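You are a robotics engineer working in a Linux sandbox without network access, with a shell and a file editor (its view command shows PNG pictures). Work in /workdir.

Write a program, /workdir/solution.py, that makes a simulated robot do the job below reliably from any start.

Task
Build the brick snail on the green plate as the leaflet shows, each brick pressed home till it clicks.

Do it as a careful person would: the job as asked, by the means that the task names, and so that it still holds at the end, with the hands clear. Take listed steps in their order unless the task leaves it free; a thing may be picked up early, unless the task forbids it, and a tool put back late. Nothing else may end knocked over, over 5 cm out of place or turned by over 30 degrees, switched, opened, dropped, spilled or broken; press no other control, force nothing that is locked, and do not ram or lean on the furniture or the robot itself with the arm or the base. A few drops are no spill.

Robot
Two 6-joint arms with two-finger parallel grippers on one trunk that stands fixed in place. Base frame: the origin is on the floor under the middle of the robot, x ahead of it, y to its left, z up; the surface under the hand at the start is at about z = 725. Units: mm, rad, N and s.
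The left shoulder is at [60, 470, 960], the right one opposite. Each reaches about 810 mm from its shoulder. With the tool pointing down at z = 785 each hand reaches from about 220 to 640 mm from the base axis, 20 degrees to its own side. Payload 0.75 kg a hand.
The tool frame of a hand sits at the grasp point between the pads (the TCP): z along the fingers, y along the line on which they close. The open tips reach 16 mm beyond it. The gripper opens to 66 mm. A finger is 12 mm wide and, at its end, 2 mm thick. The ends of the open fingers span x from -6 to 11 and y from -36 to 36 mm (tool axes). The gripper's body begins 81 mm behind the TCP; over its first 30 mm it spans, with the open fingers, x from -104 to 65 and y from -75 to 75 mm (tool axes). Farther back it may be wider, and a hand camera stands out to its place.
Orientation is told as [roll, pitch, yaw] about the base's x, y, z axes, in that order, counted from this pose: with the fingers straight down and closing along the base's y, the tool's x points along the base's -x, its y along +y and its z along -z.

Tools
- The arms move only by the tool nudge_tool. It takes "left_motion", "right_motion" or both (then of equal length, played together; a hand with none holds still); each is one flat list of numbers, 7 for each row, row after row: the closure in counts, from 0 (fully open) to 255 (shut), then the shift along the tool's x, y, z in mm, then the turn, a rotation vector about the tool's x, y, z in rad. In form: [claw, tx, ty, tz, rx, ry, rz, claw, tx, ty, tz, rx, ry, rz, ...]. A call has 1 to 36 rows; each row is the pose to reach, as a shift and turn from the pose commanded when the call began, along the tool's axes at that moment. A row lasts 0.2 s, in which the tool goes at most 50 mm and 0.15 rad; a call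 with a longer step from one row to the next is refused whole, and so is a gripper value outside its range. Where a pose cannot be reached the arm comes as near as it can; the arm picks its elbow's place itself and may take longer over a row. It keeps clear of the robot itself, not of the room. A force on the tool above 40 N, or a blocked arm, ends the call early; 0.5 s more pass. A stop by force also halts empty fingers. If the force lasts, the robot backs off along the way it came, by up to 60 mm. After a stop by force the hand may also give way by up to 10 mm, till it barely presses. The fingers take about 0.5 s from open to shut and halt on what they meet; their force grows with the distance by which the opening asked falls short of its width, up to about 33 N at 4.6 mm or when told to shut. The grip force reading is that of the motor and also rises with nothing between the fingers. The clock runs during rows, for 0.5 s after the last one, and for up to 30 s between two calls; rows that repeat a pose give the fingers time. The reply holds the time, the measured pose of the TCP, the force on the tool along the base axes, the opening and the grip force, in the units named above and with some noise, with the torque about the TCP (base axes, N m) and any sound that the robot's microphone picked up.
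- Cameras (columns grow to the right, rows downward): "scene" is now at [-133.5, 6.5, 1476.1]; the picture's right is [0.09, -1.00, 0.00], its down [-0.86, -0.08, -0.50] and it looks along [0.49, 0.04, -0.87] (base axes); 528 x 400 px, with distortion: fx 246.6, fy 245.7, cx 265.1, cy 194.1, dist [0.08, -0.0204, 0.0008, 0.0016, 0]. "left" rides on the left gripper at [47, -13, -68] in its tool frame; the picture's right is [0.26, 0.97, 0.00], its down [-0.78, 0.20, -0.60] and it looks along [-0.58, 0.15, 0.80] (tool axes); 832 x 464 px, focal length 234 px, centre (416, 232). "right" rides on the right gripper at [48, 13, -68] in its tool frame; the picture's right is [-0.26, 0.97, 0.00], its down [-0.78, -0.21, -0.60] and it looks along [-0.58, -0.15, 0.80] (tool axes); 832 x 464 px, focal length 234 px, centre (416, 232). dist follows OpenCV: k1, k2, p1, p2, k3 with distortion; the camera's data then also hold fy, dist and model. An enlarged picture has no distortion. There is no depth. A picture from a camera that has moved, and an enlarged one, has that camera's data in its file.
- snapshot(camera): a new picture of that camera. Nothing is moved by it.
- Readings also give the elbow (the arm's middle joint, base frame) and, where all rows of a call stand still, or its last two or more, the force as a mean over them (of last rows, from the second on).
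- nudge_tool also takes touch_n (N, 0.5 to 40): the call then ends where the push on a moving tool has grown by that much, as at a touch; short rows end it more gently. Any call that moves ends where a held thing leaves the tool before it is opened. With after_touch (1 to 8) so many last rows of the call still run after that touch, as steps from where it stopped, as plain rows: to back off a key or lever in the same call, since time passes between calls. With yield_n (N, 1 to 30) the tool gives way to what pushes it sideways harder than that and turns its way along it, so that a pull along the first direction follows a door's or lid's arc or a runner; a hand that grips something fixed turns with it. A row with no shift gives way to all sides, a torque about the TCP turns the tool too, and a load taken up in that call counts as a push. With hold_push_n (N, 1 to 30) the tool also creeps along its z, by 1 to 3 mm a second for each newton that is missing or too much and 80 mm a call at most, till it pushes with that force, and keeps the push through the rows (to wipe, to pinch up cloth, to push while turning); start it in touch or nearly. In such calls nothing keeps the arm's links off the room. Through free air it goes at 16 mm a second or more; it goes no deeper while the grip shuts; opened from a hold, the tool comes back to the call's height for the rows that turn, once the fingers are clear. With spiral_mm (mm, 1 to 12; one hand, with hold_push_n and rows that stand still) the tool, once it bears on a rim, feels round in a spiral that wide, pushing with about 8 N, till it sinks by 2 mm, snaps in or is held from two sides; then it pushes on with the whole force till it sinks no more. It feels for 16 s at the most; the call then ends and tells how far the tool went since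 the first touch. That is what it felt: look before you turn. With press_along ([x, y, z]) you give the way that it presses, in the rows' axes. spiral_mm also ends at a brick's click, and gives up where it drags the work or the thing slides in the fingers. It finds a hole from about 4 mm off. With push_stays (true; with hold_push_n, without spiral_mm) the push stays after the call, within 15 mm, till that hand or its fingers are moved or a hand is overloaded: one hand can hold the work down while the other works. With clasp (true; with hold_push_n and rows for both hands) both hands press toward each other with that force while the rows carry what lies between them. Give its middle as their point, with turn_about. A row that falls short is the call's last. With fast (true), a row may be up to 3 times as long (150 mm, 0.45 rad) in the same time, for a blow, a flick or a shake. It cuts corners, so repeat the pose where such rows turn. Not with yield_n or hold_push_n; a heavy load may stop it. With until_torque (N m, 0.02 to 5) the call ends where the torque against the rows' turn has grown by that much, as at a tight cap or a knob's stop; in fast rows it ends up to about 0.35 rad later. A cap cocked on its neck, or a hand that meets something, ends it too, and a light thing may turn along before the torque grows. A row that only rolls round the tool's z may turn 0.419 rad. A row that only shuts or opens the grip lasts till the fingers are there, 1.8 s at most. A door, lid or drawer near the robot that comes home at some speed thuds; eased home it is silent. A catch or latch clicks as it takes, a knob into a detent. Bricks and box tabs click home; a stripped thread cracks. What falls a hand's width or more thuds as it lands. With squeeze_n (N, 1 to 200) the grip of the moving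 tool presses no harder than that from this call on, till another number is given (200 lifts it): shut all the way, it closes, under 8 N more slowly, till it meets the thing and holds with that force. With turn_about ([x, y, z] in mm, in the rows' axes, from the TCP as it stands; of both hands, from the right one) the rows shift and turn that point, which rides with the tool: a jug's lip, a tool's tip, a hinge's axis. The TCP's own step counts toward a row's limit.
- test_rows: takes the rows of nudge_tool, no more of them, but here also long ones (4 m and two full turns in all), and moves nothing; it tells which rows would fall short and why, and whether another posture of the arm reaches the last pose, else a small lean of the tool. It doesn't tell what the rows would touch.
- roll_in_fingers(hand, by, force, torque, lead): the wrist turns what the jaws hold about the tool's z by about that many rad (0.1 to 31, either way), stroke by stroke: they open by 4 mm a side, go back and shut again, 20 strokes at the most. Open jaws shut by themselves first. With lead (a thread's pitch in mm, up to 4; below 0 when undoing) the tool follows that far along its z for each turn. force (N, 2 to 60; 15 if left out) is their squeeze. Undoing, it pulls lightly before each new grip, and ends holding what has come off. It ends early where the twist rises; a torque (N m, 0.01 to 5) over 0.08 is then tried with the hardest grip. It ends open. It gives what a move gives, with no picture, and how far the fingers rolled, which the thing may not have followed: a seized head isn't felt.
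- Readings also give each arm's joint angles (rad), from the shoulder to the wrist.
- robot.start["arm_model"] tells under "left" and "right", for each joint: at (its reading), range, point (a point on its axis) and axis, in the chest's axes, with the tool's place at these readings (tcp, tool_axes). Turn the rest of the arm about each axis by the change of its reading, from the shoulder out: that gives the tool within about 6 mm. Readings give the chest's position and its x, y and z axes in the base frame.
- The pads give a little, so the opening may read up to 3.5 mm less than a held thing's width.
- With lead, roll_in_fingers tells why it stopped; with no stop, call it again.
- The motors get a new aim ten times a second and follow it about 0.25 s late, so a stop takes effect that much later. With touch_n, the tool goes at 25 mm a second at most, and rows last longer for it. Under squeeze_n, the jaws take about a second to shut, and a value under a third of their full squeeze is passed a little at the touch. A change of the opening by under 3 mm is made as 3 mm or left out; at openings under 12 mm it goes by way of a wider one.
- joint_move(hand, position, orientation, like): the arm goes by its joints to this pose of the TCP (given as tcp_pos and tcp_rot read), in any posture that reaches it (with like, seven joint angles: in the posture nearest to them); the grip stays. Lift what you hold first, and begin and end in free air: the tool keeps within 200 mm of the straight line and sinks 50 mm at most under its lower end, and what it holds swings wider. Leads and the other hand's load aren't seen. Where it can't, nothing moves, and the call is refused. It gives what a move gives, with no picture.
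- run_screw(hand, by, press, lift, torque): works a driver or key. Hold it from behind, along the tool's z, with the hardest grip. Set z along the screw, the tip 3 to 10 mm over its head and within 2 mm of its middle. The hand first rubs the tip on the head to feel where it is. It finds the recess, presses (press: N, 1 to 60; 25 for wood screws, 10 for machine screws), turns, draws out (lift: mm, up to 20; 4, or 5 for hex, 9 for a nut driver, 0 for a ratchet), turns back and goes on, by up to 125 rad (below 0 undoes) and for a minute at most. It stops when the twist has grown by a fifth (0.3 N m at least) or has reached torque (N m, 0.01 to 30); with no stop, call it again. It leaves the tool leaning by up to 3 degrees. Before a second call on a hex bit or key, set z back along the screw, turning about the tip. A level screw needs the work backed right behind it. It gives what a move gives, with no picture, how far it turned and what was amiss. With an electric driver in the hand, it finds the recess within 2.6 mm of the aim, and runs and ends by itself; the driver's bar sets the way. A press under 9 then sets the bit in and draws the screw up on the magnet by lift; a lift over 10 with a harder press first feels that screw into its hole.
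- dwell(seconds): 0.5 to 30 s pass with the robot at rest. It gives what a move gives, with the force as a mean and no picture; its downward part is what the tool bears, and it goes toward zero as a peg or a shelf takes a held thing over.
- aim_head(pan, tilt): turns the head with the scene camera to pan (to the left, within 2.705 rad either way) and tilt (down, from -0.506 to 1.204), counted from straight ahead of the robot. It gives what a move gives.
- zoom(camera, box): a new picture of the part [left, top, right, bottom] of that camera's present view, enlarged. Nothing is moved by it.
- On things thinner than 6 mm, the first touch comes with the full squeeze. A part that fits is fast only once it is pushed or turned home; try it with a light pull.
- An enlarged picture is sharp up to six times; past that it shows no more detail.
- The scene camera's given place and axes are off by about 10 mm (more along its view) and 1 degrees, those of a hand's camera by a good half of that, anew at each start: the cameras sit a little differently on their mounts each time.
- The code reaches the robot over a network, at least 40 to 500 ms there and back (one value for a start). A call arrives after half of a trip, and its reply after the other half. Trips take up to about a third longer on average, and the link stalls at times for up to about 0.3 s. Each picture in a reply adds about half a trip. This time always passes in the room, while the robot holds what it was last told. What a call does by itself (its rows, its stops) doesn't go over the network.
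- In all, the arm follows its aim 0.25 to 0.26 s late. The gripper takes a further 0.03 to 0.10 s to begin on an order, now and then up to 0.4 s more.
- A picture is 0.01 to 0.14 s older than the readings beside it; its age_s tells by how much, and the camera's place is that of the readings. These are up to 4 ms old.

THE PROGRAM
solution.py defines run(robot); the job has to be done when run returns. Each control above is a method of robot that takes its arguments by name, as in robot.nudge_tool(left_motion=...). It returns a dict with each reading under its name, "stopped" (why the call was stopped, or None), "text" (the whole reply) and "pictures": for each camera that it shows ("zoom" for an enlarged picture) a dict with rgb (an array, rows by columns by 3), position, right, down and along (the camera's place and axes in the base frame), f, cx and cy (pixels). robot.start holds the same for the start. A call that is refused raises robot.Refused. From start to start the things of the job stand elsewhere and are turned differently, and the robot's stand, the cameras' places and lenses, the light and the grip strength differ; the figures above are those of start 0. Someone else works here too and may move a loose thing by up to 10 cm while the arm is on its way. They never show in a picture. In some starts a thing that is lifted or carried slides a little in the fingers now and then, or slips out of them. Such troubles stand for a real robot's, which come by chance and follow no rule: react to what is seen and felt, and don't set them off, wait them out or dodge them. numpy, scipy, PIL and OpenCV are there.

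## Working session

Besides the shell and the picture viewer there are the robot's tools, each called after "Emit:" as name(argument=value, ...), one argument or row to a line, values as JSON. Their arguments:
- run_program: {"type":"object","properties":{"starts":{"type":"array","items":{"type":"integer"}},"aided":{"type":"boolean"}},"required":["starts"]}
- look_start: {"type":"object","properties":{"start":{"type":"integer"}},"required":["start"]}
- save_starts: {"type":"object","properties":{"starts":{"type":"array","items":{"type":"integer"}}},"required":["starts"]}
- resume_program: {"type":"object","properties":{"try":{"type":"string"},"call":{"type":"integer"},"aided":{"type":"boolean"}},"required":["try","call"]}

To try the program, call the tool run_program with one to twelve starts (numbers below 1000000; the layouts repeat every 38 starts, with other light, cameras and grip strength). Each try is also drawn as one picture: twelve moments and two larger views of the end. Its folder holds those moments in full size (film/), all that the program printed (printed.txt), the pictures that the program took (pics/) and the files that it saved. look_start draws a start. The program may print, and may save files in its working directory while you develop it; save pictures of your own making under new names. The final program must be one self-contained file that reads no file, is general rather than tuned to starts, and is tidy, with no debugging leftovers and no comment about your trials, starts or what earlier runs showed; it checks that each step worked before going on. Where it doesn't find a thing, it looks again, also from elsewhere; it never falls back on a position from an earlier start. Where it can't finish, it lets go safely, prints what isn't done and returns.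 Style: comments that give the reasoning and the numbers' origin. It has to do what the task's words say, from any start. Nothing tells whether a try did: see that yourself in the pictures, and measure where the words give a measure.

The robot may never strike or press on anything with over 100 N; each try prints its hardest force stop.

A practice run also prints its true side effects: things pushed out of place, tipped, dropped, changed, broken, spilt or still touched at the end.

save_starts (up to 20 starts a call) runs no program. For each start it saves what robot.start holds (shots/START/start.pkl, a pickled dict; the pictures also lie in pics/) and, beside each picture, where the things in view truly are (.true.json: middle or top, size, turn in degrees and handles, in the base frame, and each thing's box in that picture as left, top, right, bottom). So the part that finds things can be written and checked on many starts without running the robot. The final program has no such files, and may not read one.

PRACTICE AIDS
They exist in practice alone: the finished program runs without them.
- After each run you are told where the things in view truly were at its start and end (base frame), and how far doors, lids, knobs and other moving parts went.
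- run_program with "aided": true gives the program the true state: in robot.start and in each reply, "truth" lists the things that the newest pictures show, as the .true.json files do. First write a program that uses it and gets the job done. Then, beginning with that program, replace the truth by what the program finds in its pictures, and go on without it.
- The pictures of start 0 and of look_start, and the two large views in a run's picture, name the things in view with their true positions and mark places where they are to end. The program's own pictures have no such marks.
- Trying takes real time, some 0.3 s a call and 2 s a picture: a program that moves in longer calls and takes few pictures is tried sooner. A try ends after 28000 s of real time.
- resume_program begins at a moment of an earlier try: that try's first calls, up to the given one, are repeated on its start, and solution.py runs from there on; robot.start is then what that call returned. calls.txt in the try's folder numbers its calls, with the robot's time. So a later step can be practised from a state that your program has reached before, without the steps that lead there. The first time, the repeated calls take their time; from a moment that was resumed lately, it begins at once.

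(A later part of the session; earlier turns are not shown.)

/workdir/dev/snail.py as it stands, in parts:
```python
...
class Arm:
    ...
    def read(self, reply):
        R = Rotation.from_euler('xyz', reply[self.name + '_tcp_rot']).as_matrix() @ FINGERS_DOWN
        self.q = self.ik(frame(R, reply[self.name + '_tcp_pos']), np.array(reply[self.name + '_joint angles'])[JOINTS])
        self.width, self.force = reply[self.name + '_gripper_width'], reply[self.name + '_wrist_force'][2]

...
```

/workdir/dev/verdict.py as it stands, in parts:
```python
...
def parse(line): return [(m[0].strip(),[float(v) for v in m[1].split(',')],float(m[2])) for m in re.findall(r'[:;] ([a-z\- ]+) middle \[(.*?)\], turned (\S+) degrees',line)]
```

```bash
cd /workdir && cat dev/harness.py dev/mk.sh dev/ed.py dev/off.py dev/show.py; ls dev runs
```

```text
"""Development wrapper: logs calls, pictures and fits."""
import pickle, time, traceback, sys, cv2, numpy as np
import snail as S
STAGE=True
np.set_printoptions(suppress=True,linewidth=200,precision=2)
D=np.array([1,1,1,57.3,57.3,57.3])
def f6(T): return np.round(S.untwist(T)*D,1)
class G: n=0; clock=0; truth=None; log=[]; t0=time.time(); pics=0; view=None
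def say(*a): print('[%d %.0fs]'%(G.n,G.clock),*a)
def wrap(cls,name,after=None,before=None):
    old=getattr(cls,name)
    def new(self,*a,**k):
        if before: before(self,*a,**k)
        r=old(self,*a,**k)
        if after: after(self,r,*a,**k)
        return r
    setattr(cls,name,new)
def draw(view,parts,X,img=None,col=(0,255,255)):
    img=view.rgb.copy() if img is None else img
    e=S.visible(view,parts,X)
    for u in view.project(S.apply(X,e[:,:3])): cv2.circle(img,(int(u[0]*16),int(u[1]*16)),8,col,-1,cv2.LINE_AA,4)
    return img
def after_call(rig,r,control,**k):
    G.n+=1; G.clock=r.get('clock',G.clock)
    if r.get('truth'): G.truth=r['truth']
    extra=[l for l in r['text'].split('\n') if not l.startswith(('left_','right_','chest','head pan','clock','left joints','right joints')) and 'times; it has' not in l and not l.startswith('stops so far')]
    if control=='nudge_tool' and extra: say('TEXT',extra)
    if control=='test_rows' and 'short' in r['text']: say('TEST',r['text'][:110])
    G.log.append(dict(n=G.n,control=control,args=k,r={a:b for a,b in r.items() if a!='pictures'}))
wrap(S.Rig,'call',after_call)
def after_look(arm,v,*a,**k):
    G.view=v; G.log.append(dict(n=G.n,control='look',arm=arm.name,pose=v.pose.copy(),f=v.f,centre=v.centre,mount=arm.mount,width=arm.width,balance=arm.balance,load=arm.load and tuple(arm.load),png=cv2.imencode('.jpg',v.rgb[...,::-1],[1,97])[1]))
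wrap(S.Arm,'look',after_look)
def after_play(arm,r,*a,**k): G.log.append(dict(n=G.n,control='state',arm=arm.name,q=arm.q,cmd=arm.cmd,pose=arm.pose,force=arm.force))
wrap(S.Arm,'play',after_play)
oldfit=S.fit
class Last: fits=[]
def fit(view,parts,X,*a,**k):
    r=oldfit(view,parts,X,*a,**k); Last.fits.append((parts,r)); del Last.fits[:-60]; return r
S.fit=fit
def best(test): return max([r.score for p,r in Last.fits if test(p)],default=0)
def clear(*a,**k): Last.fits.clear()
def after_sight(b,r,arm,seat,*o):
    G.seat=seat; G.b=b; G.log.append(dict(n=G.n,control='sight',rel=b.misfit(arm,seat),plate=b.plate,seat=seat,kind=arm.load.kind))
    say('  sight %.2f %.2f'%(best(lambda p:p is not b.parts),best(lambda p:p is b.parts)),'REL',np.round(b.misfit(arm,seat)*D,2),'F',arm.force,'plate',f6(b.plate),'H',f6(arm.load.pose@S.frame(S.FINGERS_DOWN))[:3])
wrap(S.Builder,'sight',after_sight,clear); wrap(S.Builder,'approach',after_sight,clear)
wrap(S.Builder,'inspect',lambda b,r,*a: say('  inspect %.2f %.2f'%(best(lambda p:p is not b.parts),best(lambda p:p is b.parts)),r),clear)
wrap(S.Builder,'land',lambda b,r,*a: say('  LANDED',r))
G.seat=None
def after_shift(arm,r,*a,**k):
    G.log.append(dict(n=G.n,control='shift',way=np.array(a[0]),seat=None if G.seat is None else G.b.plate@G.seat))
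wrap(S.Arm,'shift',after_shift)
def after_push(arm,r,force,point):
    say('     push %.0f'%force,np.round(G.b.misfit(arm,G.seat)*D,2) if arm.load else arm.pose[:3,3],arm.force,arm.width)
wrap(S.Arm,'push',after_push)
def after_plan(b,leg,step,least):
    G.seat=None; kind,colour=step[:2]
    if leg is None: say('PLAN none',kind,colour,[(x.kind,x.colour,x.pose[:3,3].round().tolist(),round(x.score,2)) for x in b.bricks if x.colour==colour]); return
    T=leg.brick.pose@leg.grasp; l,y=S.lean_and_yaw(T)
    say('PLAN',kind,colour,leg.arm.name,'cost %.1f'%leg.cost,'at',leg.brick.pose[:3,3].round(),'lean',np.degrees(l[:2]).round(),'yaw %.0f'%np.degrees(y),'spot',None if leg.spot is None else f6(leg.spot),'real %.0f'%(time.time()-G.t0))
wrap(S.Builder,'plan',after_plan)
def after_spy(b,r,brick,view,*a): say('  spy %.2f'%best(lambda p:True),f6(S.inv(brick.pose)@r.pose))
wrap(S.Builder,'spy',after_spy,clear)
def after_fetch(b,r,leg): say('  fetched',r,leg.arm.width,'%.2f'%best(lambda p:True),f6(S.inv(leg.held)@leg.arm.load.pose) if r else '')
wrap(S.Builder,'fetch',after_fetch)
def after_survey(b,r): say('SURVEY',f6(b.plate),[(x.kind[:2]+x.colour[0],*x.pose[:3,3].round().astype(int).tolist(),round(x.score,2)) for x in b.bricks])
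wrap(S.Builder,'survey',after_survey)
wrap(S.Builder,'calibrate',lambda b,r: say('CALIB',b.scene_error,[(f6(S.inv(a.stated_mount)@a.mount),np.degrees(a.offset).round(1)) for a in b.arms]))
wrap(S.Builder,'slant',lambda b,r,*a: say('  slant',r))
def before_clear(b):
    if G.n: say('TRUTH at trouble',[(a.name,a.pose[:3,3].round(),a.width) for a in b.arms])
wrap(S.Builder,'build',None,before_clear)
wrap(S.Builder,'note',lambda b,r,built: say('BUILT',len(built),'home',b.rig.home))
wrap(S.Builder,'press_again',None,lambda b,step: say('PRESS AGAIN',step))
wrap(S.Builder,'place',lambda b,r,arm,step: b.inspect(arm,step) if b.loose(1)<=0 else None)
wrap(S.Builder,'caught',lambda b,r,*a: say('  CAUGHT',r))
wrap(S.Builder,'resume',None,lambda b,step: say('RESUME',step))
wrap(S.Builder,'look_round',lambda b,r,arm,p,c: say('LOOKED',np.round(p),[(x.kind[:2]+x.colour[0],*x.pose[:3,3].round().astype(int).tolist(),round(x.score,2)) for x in b.bricks if x.colour==c]))
def before_feel(b,arm): G.before=arm.load.measured
wrap(S.Builder,'feel',lambda b,r,arm: say('  feel %.2f'%Last.fits[-1][1].score,arm.load.kind,f6(S.inv(G.before)@arm.load.pose)),before_feel)
oldmount=S.find_mount
def find_mount(*a):
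    r=oldmount(*a); say('MOUNT %.2f'%r[1]); return r
S.find_mount=find_mount
import random
G.stage=False; G.armed=None; G.dropped=set()
def arm_drop(phase):
    def f(b,arm,*a,**k):
        n=len(b.built)
        if G.stage and arm.load and n not in G.dropped and G.phases[n]==phase: G.armed=(phase,b); G.dropped.add(n)
    return f
wrap(S.Builder,'vantage',None,arm_drop('carry')); wrap(S.Builder,'land',None,arm_drop('land'))
oldrows=S.Arm.rows
def rows(arm,origin,aims):
    r=oldrows(arm,origin,aims)
    if G.armed and arm.load:
        phase,b=G.armed; G.armed=None
        r=r+r[-7:]*4; i=G.rng.randrange(len(aims)) if phase=='carry' else len(aims)-1
        for j in (i,i+1,i+2): r[7*j]=int(255*(1-min(arm.width+8,65)/65.8))
        say('DROP',phase,arm.load.kind,aims[i][:3,3].round(),'row',i,'of',len(aims))
    return r
S.Arm.rows=rows
def tell(b):
    if G.stage and G.dropped and G.truth: say('LIE',[(t['name'][:18],np.round(t['centre']).astype(int).tolist(),round(t.get('tilt',0))) for t in G.truth if 'centre' in t and S.STEPS[max(G.dropped)].colour in t['name']])
wrap(S.Builder,'survey',lambda b,r: tell(b))
def run(robot):
    G.stage=STAGE and bool(robot.start.get('truth')); G.rng=random.Random(str(robot.start['left_tcp_pos'])+str(robot.start['left_wrist_force']))
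    G.phases=[G.rng.choice(['carry','carry','land',None]) for _ in range(11)]
    try: S.run(robot)
    except Exception: traceback.print_exc(file=sys.stdout)
    r=robot.snapshot(camera='scene'); v=''
    if r.get('truth'):
        from verdict import verdict
        v=verdict([(t['name'],t['centre'],t['yaw']) for t in r['truth'] if 'centre' in t])
    say('END real %.0f'%(time.time()-G.t0),v)
    pickle.dump(G.log,open('log.pkl','wb')); print(' '*2100+v)
cd /workdir/src; python3 - <<'PY'
import glob
body='\n\n'.join(open(f).read() for f in sorted(glob.glob('[a-z]_*.py')))
open('/workdir/dev/snail.py','w').write(body)
h=open('/workdir/dev/harness.py').read()
h=h.replace('import snail as S','''class _Proxy:
    def __getattr__(self,k): return _G[k]
    def __setattr__(self,k,v): _G[k]=v
S=_Proxy()''').replace('        from verdict import verdict\n','')
v=open('/workdir/dev/verdict.py').read()
open('/workdir/solution.py','w').write(body+'\n\n_H=dict(_G=globals(),__name__="harness")\nexec(%r,_H)\n_H["real_run"]=run\nrun=_H["run"]\n'%(v+'\n'+h.replace('S.run(robot)','real_run(robot)')))
PY
def sub(p,a,b,cnt=1):
    s=open(p).read(); assert s.count(a)>=1,(p,a); open(p,'w').write(s.replace(a,b,cnt))
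def between(p,a,b,new):
    s=open(p).read(); i=s.index(a); j=s.index(b,i) if b else len(s); open(p,'w').write(s[:i]+new+s[j:])
A,B,C,Dd,H=['/workdir/'+p for p in ('src/a_geometry.py','src/b_vision.py','src/c_arm.py','src/d_builder.py','dev/harness.py')]
import pickle,numpy as np,cv2
import snail as S
from snail import *
from sheet import sheet
np.set_printoptions(suppress=True,linewidth=200,precision=2)
D=np.array([1,1,1,57.3,57.3,57.3])
def f6(T): return np.round(untwist(T)*D,2)
_c={}
def load(run):
    if run not in _c: _c[run]=pickle.load(open(f'/workdir/runs/{run}/log.pkl','rb'))
    return _c[run]
def view_of(run,n):
    e=min((e for e in load(run) if e['control']=='look'),key=lambda e:abs(e['n']-n))
    T=e['pose']; v=View(dict(rgb=np.ascontiguousarray(cv2.imdecode(e['png'],1)[...,::-1]),f=e['f'],cx=e['centre'][0]+.5,cy=e['centre'][1]+.5,right=T[:3,0],down=T[:3,1],along=T[:3,2],position=T[:3,3]))
    v.balance=e['balance']; v.blockers=[(FINGER_BULK[s],inv(e['mount'])@at(y=s*e['width']/2),1.5) for s in (1,-1)]
    return v,e
ALL=[(s.kind,seat_of(s)) for s in STEPS]
def parts_upto(n): return alone('plate')+[(SHAPES[k],A) for k,A in ALL[:n]]
def draw(view,parts,X,img=None,col=(0,255,255),k=1):
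    img=cv2.resize(view.rgb,None,fx=k,fy=k,interpolation=cv2.INTER_CUBIC) if img is None else img
    e=visible(view,parts,X)
    for u in (view.project(apply(X,e[:,:3]))+.5)*k-.5: cv2.circle(img,(int(u[0]*16),int(u[1]*16)),14,col,-1,cv2.LINE_AA,4)
    return img
"""show.py run n1 n2 ... [crop=x0,y0,x1,y1] [cols=2] [w=1400]"""
import pickle,sys,numpy as np,cv2
from sheet import sheet
opt=dict(a.split('=') for a in sys.argv[1:] if '=' in a); ims=[]; L=None
for a in sys.argv[1:]:
    if '=' in a: continue
    if 'start' in a: L=[e for e in pickle.load(open(f'/workdir/runs/{a}/log.pkl','rb')) if e['control']=='look']; continue
    e=min(L,key=lambda e:abs(e['n']-int(a))); im=cv2.imdecode(e['png'],1)[...,::-1]
    if 'gamma' in opt: im=(255*(im/255.)**float(opt['gamma'])).astype(np.uint8)
    if 'crop' in opt: x0,y0,x1,y1=map(int,opt['crop'].split(',')); im=im[y0:y1,x0:x1]
    im=np.ascontiguousarray(im); cv2.putText(im,str(e['n']),(5,18),0,0.6,(0,255,255),2); ims.append(im)
sheet(ims,int(opt.get('cols',2)),'/workdir/pics/show.png',int(opt.get('w',1300)))
dev:
__pycache__
base.py
core.py
core0.py
e17.py
e18.py
e19.py
e20.py
e21.py
ed.py
exp1.py
exp2.py
harness.py
judge.py
keep.pkl
mk.sh
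names.py
off.py
sheet.py
show.py
snail.py
snail_v015.py
snail_v016.py
states.py
t1.py
t10.py
t11.py
t12.py
t13.py
t14.py
t15.py
t16.py
t17.py
t18.py
t19.py
t2.py
t20.py
t21.py
t22.py
t23.py
t24.py
t25.py
t26.py
t27.py
t28.py
t29.py
t3.py
t30.py
t31.py
t32.py
t4.py
t5.py
t6.py
t7.py
t8.py
t9.py
verdict.py
vis.py

runs:
002_start0
003_start0
004_start1
004_start13
004_start5
005_start1
005_start11
005_start3
006_start1
006_start18
006_start7
007_start1
007_start7
008_start1
008_start18
008_start7
009_start1
010_start0
010_start10
010_start12
010_start14
010_start16
010_start2
010_start3
010_start4
010_start5
010_start6
010_start8
010_start9
011_start1
011_start2
011_start5
012_start0
012_start1
012_start12
012_start3
012_start5
012_start8
013_start0
013_start10
013_start14
013_start3
013_start4
013_start6
013_start8
013_start9
014_start1
014_start10
014_start11
014_start13
014_start2
014_start6
014_start7
014_start9
015_start13
015_start15
015_start16
015_start17
015_start18
015_start19
015_start46
015_start48
016_start38
016_start39
016_start40
016_start41
016_start42
016_start43
016_start44
016_start57
017_start0
017_start10
017_start12
017_start14
017_start2
017_start4
017_start6
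017_start8
```

```bash
cd /workdir && sh dev/mk.sh && python3 -c "import ast;ast.parse(open('solution.py').read())" && cp dev/snail.py dev/snail_v018.py && cat dev/verdict.py dev/judge.py
```

```text
import numpy as np,re
WANT=[('yellow two-by-four',-32,0,743),('yellow two-by-four',32,0,743),('red two-by-four',-16,0,762),('orange',-32,0,781.5),('orange',0,0,781.5),('red two-by-two',-16,0,792),('yellow two-by-two',48,0,762),('yellow two-by-two',48,0,781.5),('black',56,-8,801),('black',56,8,801)]
def verdict(things):
    """things: (name, centre, yaw)"""
    pl=[t for t in things if 'plate' in t[0]]
    if not pl: return 'no plate'
    _,c,yaw=pl[0]; best=None
    for a in (yaw,yaw+180):
        r=np.radians(a); R=np.array([[np.cos(r),np.sin(r)],[-np.sin(r),np.cos(r)]]); bad=[]
        for name,x,y,z in WANT:
            ok=False
            for n,p,w in things:
                if n.startswith(name):
                    q=R@(np.array(p[:2])-c[:2])
                    good=np.hypot(q[0]-x,q[1]-y)<2.5 and abs(p[2]-z)<1.3
                    if name=='orange': good&=abs((w-a-(180 if x else 0)+180)%360-180)<5
                    ok|=good
            if not ok: bad.append((name,x,y))
        if best is None or len(bad)<len(best): best=bad
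    return 'ALL TEN RIGHT' if not best else f'WRONG {best}'
def parse(line): return [(m[0].strip(),[float(v) for v in m[1].split(',')],float(m[2])) for m in re.findall(r'[:;] ([a-z\- ]+) middle \[(.*?)\], turned (\S+) degrees',line)]
"""judge.py RUNPREFIX: compares the true end places with the leaflet; summarises the log"""
import sys,re,glob,json,numpy as np,os
for d in sorted(sum((glob.glob(f'/workdir/runs/{a}*') for a in sys.argv[1:]),[]),key=lambda d:(d.split('_')[0],int(d.split('start')[1]))):
    t=open(d+'/printed.txt').read()
    print('==',os.path.basename(d),'landed T/F/None',[t.count('LANDED '+k) for k in ('True','False','None')],'clicks',len(re.findall('heard.*click',t)),'pops',len(re.findall('heard.*pop',t)),'again',t.count('PRESS AGAIN'),'relays',len(re.findall(r'PLAN.*spot \[',t)),'missed',t.count('fetched False'))
    for l in t.split('\n'):
        if re.search(r'^After|Not done|built\.|Error|TRUTH|PLAN none|not parked|thud|left the|END',l) or ('TEXT' in l and not re.search(r"\['heard: (click|pop)'\]|out of reach",l)): print('   ',l[:230])
```

Emit:
run_program(
  starts=[38,41,45,47,49,50,51,52],
)

```text
start 38: the program ran to its end; ended at 691 s after 641 calls; force stops 0; side effects: none; picture: runs/018_start38/film.png
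truly, at the start (base frame, mm): green base plate middle [343.0, -115.0, 730.0], turned -167.0 degrees; yellow two-by-four brick middle [226.0, -302.0, 742.0], turned -80.0 degrees; yellow two-by-four brick middle [267.0, 310.0, 737.0], turned 5.0 degrees; red two-by-four brick middle [356.0, 299.0, 737.0], turned 178.0 degrees; orange two-by-two sloped brick middle [291.0, -343.0, 742.0], turned -83.0 degrees; orange two-by-two sloped brick middle [402.0, 117.0, 742.0], turned -90.0 degrees; red two-by-two building tile middle [285.0, -277.0, 733.0], turned -82.0 degrees; yellow two-by-two brick middle [334.0, 114.0, 742.0], turned 96.0 degrees; yellow two-by-two brick middle [235.0, -381.0, 742.0], turned 97.0 degrees; black round brick middle [382.0, 206.0, 742.0], turned -92.0 degrees; black round brick middle [417.0, 202.0, 742.0], turned 36.0 degrees; grey brick tray middle [300.0, -315.0, 732.0], turned -83.0 degrees; white brick tray middle [345.0, 147.0, 732.0], turned -88.0 degrees; brick snail leaflet middle [707.0, -209.0, 858.0], turned -86.0 degrees
truly, at the end (base frame, mm): green base plate middle [332.0, -126.0, 730.0], turned -169.0 degrees; yellow two-by-four brick middle [364.0, -120.0, 743.0], turned -169.0 degrees; yellow two-by-four brick middle [301.0, -132.0, 743.0], turned 11.0 degrees; red two-by-four brick middle [317.0, -129.0, 762.0], turned -169.0 degrees; orange two-by-two sloped brick middle [301.0, -132.0, 782.0], turned -169.0 degrees; orange two-by-two sloped brick middle [332.0, -126.0, 782.0], turned 11.0 degrees; red two-by-two building tile middle [317.0, -129.0, 792.0], turned -79.0 degrees; yellow two-by-two brick middle [380.0, -117.0, 781.0], turned 101.0 degrees; yellow two-by-two brick middle [379.0, -117.0, 762.0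], turned 101.0 degrees; black round brick middle [386.0, -107.0, 801.0], turned 9.0 degrees; black round brick middle [389.0, -123.0, 801.0], turned 138.0 degrees; grey brick tray middle [300.0, -315.0, 732.0], turned -83.0 degrees; white brick tray middle [345.0, 147.0, 732.0], turned -88.0 degrees
2]
[629 677s] TEXT ['heard: click']
[629 677s]      push 9 [-1.43 -1.06 -0.05 -0.33  0.49 -0.  ] 6.4 14.4
[629 677s]   LANDED True
[630 678s]      push 3 [-1.33 -1.08 -0.15 -0.33  0.49 -0.  ] 10.1 14.4
[631 679s]      push 3 [-1.47 -1.28 -0.05 -0.39  0.49 -0.  ] -1.1 14.4
[635 682s]   inspect 0.77 0.72 -0.11783799002600404
[635 682s] BUILT 10 home 10
The snail is built.
[640 691s] END real 1220

start 41: the program ran to its end; ended at 696 s after 607 calls; force stops 0; side effects: none; picture: runs/018_start41/film.png
truly, at the start (base frame, mm): green base plate middle [404.0, 14.0, 730.0], turned 154.0 degrees; yellow two-by-four brick middle [317.0, -196.0, 742.0], turned -85.0 degrees; yellow two-by-four brick middle [428.0, 313.0, 742.0], turned 10.0 degrees; red two-by-four brick middle [324.0, 421.0, 737.0], turned -17.0 degrees; orange two-by-two sloped brick middle [379.0, -243.0, 742.0], turned -88.0 degrees; orange two-by-two sloped brick middle [451.0, 211.0, 742.0], turned -96.0 degrees; red two-by-two building tile middle [379.0, -176.0, 733.0], turned -87.0 degrees; yellow two-by-two brick middle [382.0, 216.0, 742.0], turned 89.0 degrees; yellow two-by-two brick middle [319.0, -276.0, 742.0], turned 92.0 degrees; black round brick middle [485.0, 288.0, 742.0], turned -140.0 degrees; black round brick middle [348.0, 310.0, 742.0], turned 8.0 degrees; grey brick tray middle [390.0, -216.0, 732.0], turned -88.0 degrees; white brick tray middle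 [396.0, 248.0, 732.0], turned -95.0 degrees
truly, at the end (base frame, mm): green base plate middle [400.0, 23.0, 730.0], turned 156.0 degrees; yellow two-by-four brick middle [370.0, 36.0, 743.0], turned 156.0 degrees; yellow two-by-four brick middle [429.0, 10.0, 743.0], turned -24.0 degrees; red two-by-four brick middle [414.0, 17.0, 762.0], turned -24.0 degrees; orange two-by-two sloped brick middle [400.0, 23.0, 782.0], turned 156.0 degrees; orange two-by-two sloped brick middle [429.0, 10.0, 782.0], turned -24.0 degrees; red two-by-two building tile middle [414.0, 17.0, 792.0], turned -114.0 degrees; yellow two-by-two brick middle [356.0, 43.0, 762.0], turned 156.0 degrees; yellow two-by-two brick middle [356.0, 43.0, 782.0], turned 66.0 degrees; black round brick middle [351.0, 53.0, 801.0], turned 106.0 degrees; black round brick middle [345.0, 39.0, 801.0], turned -108.0 degrees; white brick tray middle [396.0, 248.0, 732.0], turned -95.0 degrees; grey brick tray middle [391.0, -221.0, 732.0], turned -88.0 degrees
.4
[594 680s]   LANDED True
[595 681s] TEXT ['heard: click']
[595 681s]      push 13 [ 0.08 -0.01 -0.1   0.17  0.98 -0.  ] 17.2 14.4
[596 682s]      push 6 [ 0.13  0.13 -0.2   0.17  0.98 -0.  ] 9.0 14.4
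[597 683s]      push 3 [ 0.35  0.13 -0.2   0.17  0.98 -0.  ] 1.7 14.4
[601 686s]   inspect 0.70 0.72 -0.17636840503925555
[601 686s] BUILT 10 home 10
The snail is built.
[606 696s] END real 1242

start 45: the program ran to its end; ended at 590 s after 554 calls; force stops 0; side effects: none; picture: runs/018_start45/film.png
truly, at the start (base frame, mm): green base plate middle [344.0, -78.0, 730.0], turned -177.0 degrees; yellow two-by-four brick middle [279.0, -249.0, 742.0], turned -81.0 degrees; yellow two-by-four brick middle [455.0, 202.0, 742.0], turned 89.0 degrees; red two-by-four brick middle [400.0, 366.0, 737.0], turned 4.0 degrees; orange two-by-two sloped brick middle [344.0, -292.0, 742.0], turned -84.0 degrees; orange two-by-two sloped brick middle [540.0, 195.0, 737.0], turned 147.0 degrees; red two-by-two building tile middle [339.0, -225.0, 733.0], turned -83.0 degrees; yellow two-by-two brick middle [380.0, 172.0, 742.0], turned 91.0 degrees; yellow two-by-two brick middle [287.0, -329.0, 742.0], turned 96.0 degrees; black round brick middle [332.0, 281.0, 742.0], turned -42.0 degrees; black round brick middle [320.0, 347.0, 737.0], turned -162.0 degrees; white brick tray middle [393.0, 204.0, 732.0], turned -93.0 degrees; grey brick tray middle [353.0, -264.0, 732.0], turned -84.0 degrees; brick snail leaflet middle [724.0, -64.0, 858.0], turned -94.0 degrees
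truly, at the end (base frame, mm): green base plate middle [339.0, -80.0, 730.0], turned -178.0 degrees; yellow two-by-four brick middle [307.0, -81.0, 743.0], turned -178.0 degrees; yellow two-by-four brick middle [371.0, -79.0, 743.0], turned 2.0 degrees; red two-by-four brick middle [323.0, -81.0, 762.0], turned 2.0 degrees; orange two-by-two sloped brick middle [307.0, -81.0, 782.0], turned -178.0 degrees; orange two-by-two sloped brick middle [339.0, -80.0, 782.0], turned 2.0 degrees; red two-by-two building tile middle [323.0, -81.0, 792.0], turned -88.0 degrees; yellow two-by-two brick middle [387.0, -78.0, 782.0], turned 92.0 degrees; yellow two-by-two brick middle [387.0, -78.0, 762.0], turned 92.0 degrees; black round brick middle [395.0, -70.0, 801.0], turned 51.0 degrees; black round brick middle [395.0, -86.0, 801.0], turned -70.0 degrees; grey brick tray middle [353.0, -258.0, 732.0], turned -84.0 degrees; white brick tray middle [393.0, 204.0, 732.0], turned -93.0 degrees
4.4
[541 574s]   LANDED True
[542 575s] TEXT ['heard: click']
[542 575s]      push 13 [ 0.43 -0.78 -0.12 -0.27 -0.05 -0.  ] 13.5 14.4
[543 576s]      push 4 [-0.39 -1.58 -0.27 -0.45  0.23 -0.  ] 9.4 14.4
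[544 577s]      push 3 [-0.39 -1.58 -0.27 -0.45  0.23 -0.  ] 5.7 14.4
[548 580s]   inspect 0.84 0.76 0.21437916709908222
[548 580s] BUILT 10 home 10
The snail is built.
[553 590s] END real 1041

start 47: the program ran to its end; ended at 700 s after 658 calls; force stops 0; side effects: none; picture: runs/018_start47/film.png
truly, at the start (base frame, mm): green base plate middle [436.0, 107.0, 730.0], turned -32.0 degrees; yellow two-by-four brick middle [314.0, -158.0, 742.0], turned -80.0 degrees; yellow two-by-four brick middle [434.0, 343.0, 742.0], turned -172.0 degrees; red two-by-four brick middle [349.0, 482.0, 737.0], turned 165.0 degrees; orange two-by-two sloped brick middle [380.0, -199.0, 742.0], turned -83.0 degrees; orange two-by-two sloped brick middle [487.0, 253.0, 742.0], turned 75.0 degrees; red two-by-two building tile middle [374.0, -132.0, 733.0], turned -81.0 degrees; yellow two-by-two brick middle [389.0, 282.0, 742.0], turned 94.0 degrees; yellow two-by-two brick middle [324.0, -237.0, 742.0], turned 97.0 degrees; black round brick middle [272.0, 445.0, 737.0], turned -17.0 degrees; black round brick middle [366.0, 367.0, 742.0], turned 65.0 degrees; white brick tray middle [400.0, 315.0, 732.0], turned -90.0 degrees; grey brick tray middle [389.0, -171.0, 732.0], turned -83.0 degrees; brick snail leaflet middle [743.0, 14.0, 858.0], turned -105.0 degrees
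truly, at the end (base frame, mm): green base plate middle [436.0, 112.0, 730.0], turned -32.0 degrees; yellow two-by-four brick middle [409.0, 128.0, 743.0], turned 148.0 degrees; yellow two-by-four brick middle [463.0, 95.0, 743.0], turned 148.0 degrees; red two-by-four brick middle [450.0, 103.0, 762.0], turned 148.0 degrees; orange two-by-two sloped brick middle [436.0, 112.0, 782.0], turned 148.0 degrees; orange two-by-two sloped brick middle [463.0, 95.0, 782.0], turned -32.0 degrees; red two-by-two building tile middle [450.0, 103.0, 792.0], turned -32.0 degrees; yellow two-by-two brick middle [395.0, 137.0, 762.0], turned 58.0 degrees; yellow two-by-two brick middle [395.0, 137.0, 781.0], turned 58.0 degrees; black round brick middle [393.0, 148.0, 801.0], turned -139.0 degrees; black round brick middle [384.0, 134.0, 801.0], turned -57.0 degrees; white brick tray middle [400.0, 315.0, 732.0], turned -90.0 degrees; grey brick tray middle [389.0, -170.0, 732.0], turned -83.0 degrees
14.4
[645 683s]   LANDED True
[646 684s] TEXT ['heard: click']
[646 684s]      push 13 [ 1.92 -1.31 -0.3  -0.13 -0.28 -0.  ] 12.6 14.4
[647 685s]      push 3 [ 1.92 -1.31 -0.3  -0.14 -0.28 -0.  ] 8.0 14.4
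[648 686s]      push 3 [ 2.22 -1.37 -0.19 -0.13 -0.34 -0.  ] 0.5 14.4
[652 690s]   inspect 0.74 0.72 0.2503030260548087
[652 690s] BUILT 10 home 10
The snail is built.
[657 699s] END real 1256

start 49: the program ran to its end; ended at 555 s after 489 calls; force stops 0; side effects: none; picture: runs/018_start49/film.png
truly, at the start (base frame, mm): green base plate middle [340.0, -4.0, 730.0], turned -113.0 degrees; yellow two-by-four brick middle [330.0, -254.0, 742.0], turned -84.0 degrees; yellow two-by-four brick middle [388.0, 249.0, 742.0], turned -51.0 degrees; red two-by-four brick middle [473.0, 202.0, 742.0], turned 82.0 degrees; orange two-by-two sloped brick middle [392.0, -300.0, 742.0], turned -87.0 degrees; orange two-by-two sloped brick middle [545.0, 169.0, 737.0], turned -28.0 degrees; red two-by-two building tile middle [391.0, -233.0, 733.0], turned -86.0 degrees; yellow two-by-two brick middle [389.0, 182.0, 742.0], turned 94.0 degrees; yellow two-by-two brick middle [333.0, -334.0, 742.0], turned 93.0 degrees; black round brick middle [329.0, 266.0, 742.0], turned 43.0 degrees; black round brick middle [279.0, 361.0, 737.0], turned 160.0 degrees; grey brick tray middle [403.0, -272.0, 732.0], turned -87.0 degrees; white brick tray middle [400.0, 215.0, 732.0], turned -90.0 degrees; brick snail leaflet middle [775.0, -25.0, 858.0], turned -78.0 degrees
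truly, at the end (base frame, mm): green base plate middle [337.0, -10.0, 730.0], turned -112.0 degrees; yellow two-by-four brick middle [325.0, -40.0, 743.0], turned -112.0 degrees; yellow two-by-four brick middle [349.0, 19.0, 743.0], turned -112.0 degrees; red two-by-four brick middle [331.0, -25.0, 762.0], turned -112.0 degrees; orange two-by-two sloped brick middle [325.0, -40.0, 782.0], turned -112.0 degrees; orange two-by-two sloped brick middle [337.0, -10.0, 781.0], turned 68.0 degrees; red two-by-two building tile middle [331.0, -25.0, 792.0], turned -22.0 degrees; yellow two-by-two brick middle [355.0, 34.0, 762.0], turned 158.0 degrees; yellow two-by-two brick middle [355.0, 34.0, 782.0], turned 158.0 degrees; black round brick middle [350.0, 45.0, 801.0], turned 21.0 degrees; black round brick middle [365.0, 39.0, 801.0], turned 139.0 degrees; grey brick tray middle [403.0, -272.0, 732.0], turned -87.0 degrees; white brick tray middle [400.0, 215.0, 732.0], turned -90.0 degrees
4.4
[480 544s]   LANDED True
[481 545s] TEXT ['heard: click']
[481 545s]      push 13 [-0.38 -1.08 -0.86  0.13 -0.35  0.  ] 10.9 14.4
[482 546s]      push 3 [-0.29 -1.04 -0.86  0.13 -0.35  0.  ] 6.5 14.4
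[483 547s]      push 3 [-0.21 -1.07 -0.77  0.18 -0.23  0.  ] 1.7 14.4
[487 551s]   inspect 0.73 0.76 0.26501623324784873
[487 551s] BUILT 10 home 10
The snail is built.
[488 555s] END real 1015

start 50: the program ran to its end; ended at 719 s after 719 calls; force stops 0; side effects: none; picture: runs/018_start50/film.png
truly, at the start (base frame, mm): green base plate middle [452.0, -101.0, 730.0], turned -36.0 degrees; yellow two-by-four brick middle [303.0, -341.0, 742.0], turned -86.0 degrees; yellow two-by-four brick middle [353.0, 270.0, 737.0], turned -40.0 degrees; red two-by-four brick middle [458.0, 260.0, 737.0], turned -3.0 degrees; orange two-by-two sloped brick middle [363.0, -390.0, 742.0], turned -90.0 degrees; orange two-by-two sloped brick middle [461.0, 58.0, 742.0], turned 37.0 degrees; red two-by-two building tile middle [365.0, -323.0, 733.0], turned -88.0 degrees; yellow two-by-two brick middle [389.0, 82.0, 742.0], turned 94.0 degrees; yellow two-by-two brick middle [303.0, -421.0, 742.0], turned 90.0 degrees; black round brick middle [273.0, 121.0, 737.0], turned 72.0 degrees; black round brick middle [289.0, 266.0, 737.0], turned -101.0 degrees; white brick tray middle [400.0, 115.0, 732.0], turned -90.0 degrees; grey brick tray middle [375.0, -363.0, 732.0], turned -90.0 degrees; brick snail leaflet middle [705.0, -145.0, 858.0], turned -97.0 degrees
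truly, at the end (base frame, mm): green base plate middle [448.0, -109.0, 730.0], turned -37.0 degrees; yellow two-by-four brick middle [474.0, -128.0, 743.0], turned -37.0 degrees; yellow two-by-four brick middle [422.0, -90.0, 743.0], turned -37.0 degrees; red two-by-four brick middle [461.0, -119.0, 762.0], turned -37.0 degrees; orange two-by-two sloped brick middle [474.0, -128.0, 782.0], turned -37.0 degrees; orange two-by-two sloped brick middle [448.0, -109.0, 782.0], turned 143.0 degrees; red two-by-two building tile middle [461.0, -119.0, 792.0], turned 53.0 degrees; yellow two-by-two brick middle [410.0, -80.0, 782.0], turned -127.0 degrees; yellow two-by-two brick middle [410.0, -80.0, 762.0], turned -127.0 degrees; black round brick middle [398.0, -82.0, 801.0], turned 126.0 degrees; black round brick middle [408.0, -69.0, 801.0], turned -48.0 degrees; grey brick tray middle [375.0, -358.0, 732.0], turned -90.0 degrees
3
[706 704s]   LANDED True
[707 705s] TEXT ['heard: click']
[707 705s]      push 13 [ 0.4  -1.66 -0.29  0.3  -0.02  0.  ] 11.8 14.3
[708 706s]      push 3 [ 0.44 -1.48 -0.39  0.42 -0.07  0.  ] 10.1 14.3
[709 707s]      push 3 [ 0.54 -1.23 -0.29  0.53 -0.07  0.  ] -0.6 14.3
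[713 710s]   inspect 0.70 0.71 0.46014140018793626
[713 710s] BUILT 10 home 10
The snail is built.
[718 719s] END real 1299

start 51: the program ran to its end; ended at 513 s after 489 calls; force stops 1, the hardest at 42 N; side effects: none; picture: runs/018_start51/film.png
truly, at the start (base frame, mm): green base plate middle [382.0, -19.0, 730.0], turned -49.0 degrees; yellow two-by-four brick middle [256.0, -219.0, 742.0], turned -101.0 degrees; yellow two-by-four brick middle [361.0, 371.0, 737.0], turned -29.0 degrees; red two-by-four brick middle [405.0, 262.0, 742.0], turned 93.0 degrees; orange two-by-two sloped brick middle [302.0, -281.0, 742.0], turned -104.0 degrees; orange two-by-two sloped brick middle [388.0, 140.0, 742.0], turned -169.0 degrees; red two-by-two building tile middle [320.0, -217.0, 733.0], turned -102.0 degrees; yellow two-by-two brick middle [339.0, 182.0, 742.0], turned 94.0 degrees; yellow two-by-two brick middle [236.0, -297.0, 742.0], turned 76.0 degrees; black round brick middle [343.0, 227.0, 742.0], turned 165.0 degrees; black round brick middle [261.0, 207.0, 742.0], turned -155.0 degrees; white brick tray middle [350.0, 215.0, 732.0], turned -90.0 degrees; grey brick tray middle [320.0, -258.0, 732.0], turned -104.0 degrees; brick snail leaflet middle [708.0, -126.0, 858.0], turned -104.0 degrees
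truly, at the end (base frame, mm): green base plate middle [387.0, -19.0, 730.0], turned -49.0 degrees; yellow two-by-four brick middle [408.0, -43.0, 743.0], turned 131.0 degrees; yellow two-by-four brick middle [366.0, 6.0, 743.0], turned -49.0 degrees; red two-by-four brick middle [397.0, -31.0, 762.0], turned 131.0 degrees; orange two-by-two sloped brick middle [408.0, -43.0, 782.0], turned -49.0 degrees; orange two-by-two sloped brick middle [387.0, -19.0, 782.0], turned 131.0 degrees; red two-by-two building tile middle [397.0, -31.0, 792.0], turned -49.0 degrees; yellow two-by-two brick middle [355.0, 18.0, 762.0], turned 41.0 degrees; yellow two-by-two brick middle [355.0, 18.0, 782.0], turned 41.0 degrees; black round brick middle [356.0, 29.0, 801.0], turned 26.0 degrees; black round brick middle [344.0, 18.0, 801.0], turned 66.0 degrees; grey brick tray middle [320.0, -258.0, 732.0], turned -104.0 degrees; white brick tray middle [350.0, 215.0, 732.0], turned -90.0 degrees
42 -1.84  0.  ] 19.7 14.5
[481 502s] TEXT ['heard: click']
[481 502s]      push 27 [-0.46  0.75 -0.66 -0.43 -1.84  0.  ] 31.2 14.5
[482 503s]      push 13 [-0.3   0.62 -1.16 -0.43 -1.84  0.  ] 16.3 14.5
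[483 504s]      push 5 [-0.22  0.56 -1.16 -0.43 -1.84  0.  ] 4.0 14.5
[487 507s]   inspect 0.81 0.72 -0.23607121306800138
[487 507s] BUILT 10 home 10
The snail is built.
[488 512s] END real 1001

start 52: the program ran to its end; ended at 892 s after 575 calls; force stops 0; side effects: none; picture: runs/018_start52/film.png
truly, at the start (base frame, mm): green base plate middle [377.0, 34.0, 730.0], turned 100.0 degrees; yellow two-by-four brick middle [333.0, -188.0, 742.0], turned -85.0 degrees; yellow two-by-four brick middle [347.0, 289.0, 742.0], turned -57.0 degrees; red two-by-four brick middle [475.0, 283.0, 742.0], turned 111.0 degrees; orange two-by-two sloped brick middle [394.0, -236.0, 742.0], turned -88.0 degrees; orange two-by-two sloped brick middle [627.0, 295.0, 737.0], turned 134.0 degrees; red two-by-two building tile middle [395.0, -169.0, 733.0], turned -87.0 degrees; yellow two-by-two brick middle [383.0, 214.0, 742.0], turned 95.0 degrees; yellow two-by-two brick middle [335.0, -268.0, 742.0], turned 91.0 degrees; black round brick middle [275.0, 443.0, 737.0], turned -135.0 degrees; black round brick middle [384.0, 381.0, 737.0], turned -38.0 degrees; grey brick tray middle [406.0, -208.0, 732.0], turned -88.0 degrees; white brick tray middle [394.0, 247.0, 732.0], turned -89.0 degrees; brick snail leaflet middle [740.0, -56.0, 858.0], turned -110.0 degrees
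truly, at the end (base frame, mm): green base plate middle [373.0, 42.0, 730.0], turned 100.0 degrees; yellow two-by-four brick middle [379.0, 11.0, 743.0], turned -80.0 degrees; yellow two-by-four brick middle [368.0, 74.0, 743.0], turned -80.0 degrees; red two-by-four brick middle [370.0, 58.0, 762.0], turned 100.0 degrees; orange two-by-two sloped brick middle [373.0, 42.0, 782.0], turned -80.0 degrees; orange two-by-two sloped brick middle [367.0, 74.0, 782.0], turned 100.0 degrees; red two-by-two building tile middle [370.0, 58.0, 792.0], turned -170.0 degrees; yellow two-by-two brick middle [381.0, -5.0, 782.0], turned 10.0 degrees; yellow two-by-two brick middle [381.0, -5.0, 762.0], turned -170.0 degrees; black round brick middle [391.0, -12.0, 801.0], turned -126.0 degrees; black round brick middle [375.0, -14.0, 801.0], turned -28.0 degrees; white brick tray middle [394.0, 247.0, 732.0], turned -89.0 degrees; grey brick tray middle [406.0, -207.0, 732.0], turned -88.0 degrees
14.4
[564 872s]   sight 0.54 0.71 REL [-0.12  0.35  3.96 -0.07 -0.23 -0.  ] F 0.2 plate [391.7  36.  725.2  -0.1   0.2 -80.2] H [-0.5 -0.1 23.6]
[564 872s]   LANDED True
[565 875s] TEXT ['heard: click']
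[565 875s]      push 13 [ 1.41 -1.8  -0.14 -0.26 -0.46 -0.  ] 2.9 14.4
[569 880s]   inspect 0.67 0.72 -0.8183085226904154
[569 880s] BUILT 10 home 10
The snail is built.
[574 891s] END real 1602
```

```bash
cd /workdir && python3 dev/judge.py 018
```

```text
== 018_start38 landed T/F/None [10, 2, 0] clicks 10 pops 0 again 0 relays 6 missed 0
    [85 101s] PLAN none long yellow [('square', 'yellow', [342.0, 117.0, 727.0], 0.79), ('long', 'yellow', [235.0, -306.0, 726.0], 0.48), ('square', 'yellow', [244.0, -388.0, 728.0], 0.68)]
    After 1 bricks: the held brick can't be made out
    [112 122s] TRUTH at trouble [('left', array([ 298.,  471., 1002.]), 45.5), ('right', array([ 234., -293.,  788.]), 32.6)]
    The snail is built.
    [640 691s] END real 1220 
== 018_start41 landed T/F/None [10, 4, 0] clicks 10 pops 0 again 0 relays 4 missed 0
    After 5 bricks: the fingers have met something
    [332 392s] TRUTH at trouble [('left', array([295., -25., 741.]), 45.1), ('right', array([ 298., -471., 1002.]), 45.9)]
    The snail is built.
    [606 696s] END real 1242 
== 018_start45 landed T/F/None [10, 0, 0] clicks 10 pops 0 again 0 relays 6 missed 0
    The snail is built.
    [553 590s] END real 1041 
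== 018_start47 landed T/F/None [10, 5, 0] clicks 10 pops 0 again 0 relays 5 missed 0
    After 5 bricks: the fingers have met something
    [393 423s] TRUTH at trouble [('left', array([294., -15., 741.]), 44.9), ('right', array([ 294., -471.,  999.]), 45.8)]
    The snail is built.
    [657 699s] END real 1256 
== 018_start49 landed T/F/None [10, 2, 0] clicks 10 pops 0 again 0 relays 0 missed 1
    [210 237s] PLAN none slope orange []
    [213 244s] PLAN none slope orange []
    [215 248s] PLAN none slope orange []
    [217 251s] PLAN none slope orange []
    [222 265s] PLAN none slope orange []
    [224 267s] PLAN none slope orange []
    [226 270s] PLAN none slope orange []
    [229 278s] PLAN none slope orange []
    [231 280s] PLAN none slope orange []
    The snail is built.
    [488 555s] END real 1015 
== 018_start50 landed T/F/None [9, 8, 0] clicks 10 pops 0 again 0 relays 6 missed 0
    [642 633s] PLAN none round black [('round', 'black', [283.0, 125.0, 727.0], 0.56), ('round', 'black', [708.0, -78.0, 728.0], 0.32), ('round', 'black', [186.0, 544.0, 727.0], 0.32)]
    The snail is built.
    [718 719s] END real 1299 
== 018_start51 landed T/F/None [10, 2, 0] clicks 10 pops 0 again 0 relays 0 missed 1
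    [79 90s] TEXT ['heard: click', 'stopped in row 2 (right hand): the force on the tool passed its limit at 42 N (the readings are from after the stop); the commanded pose is now the measured one']
    The snail is built.
    [488 512s] END real 1001 
== 018_start52 landed T/F/None [10, 4, 0] clicks 12 pops 2 again 1 relays 2 missed 0
    The snail is built.
    [574 891s] END real 1602 
```

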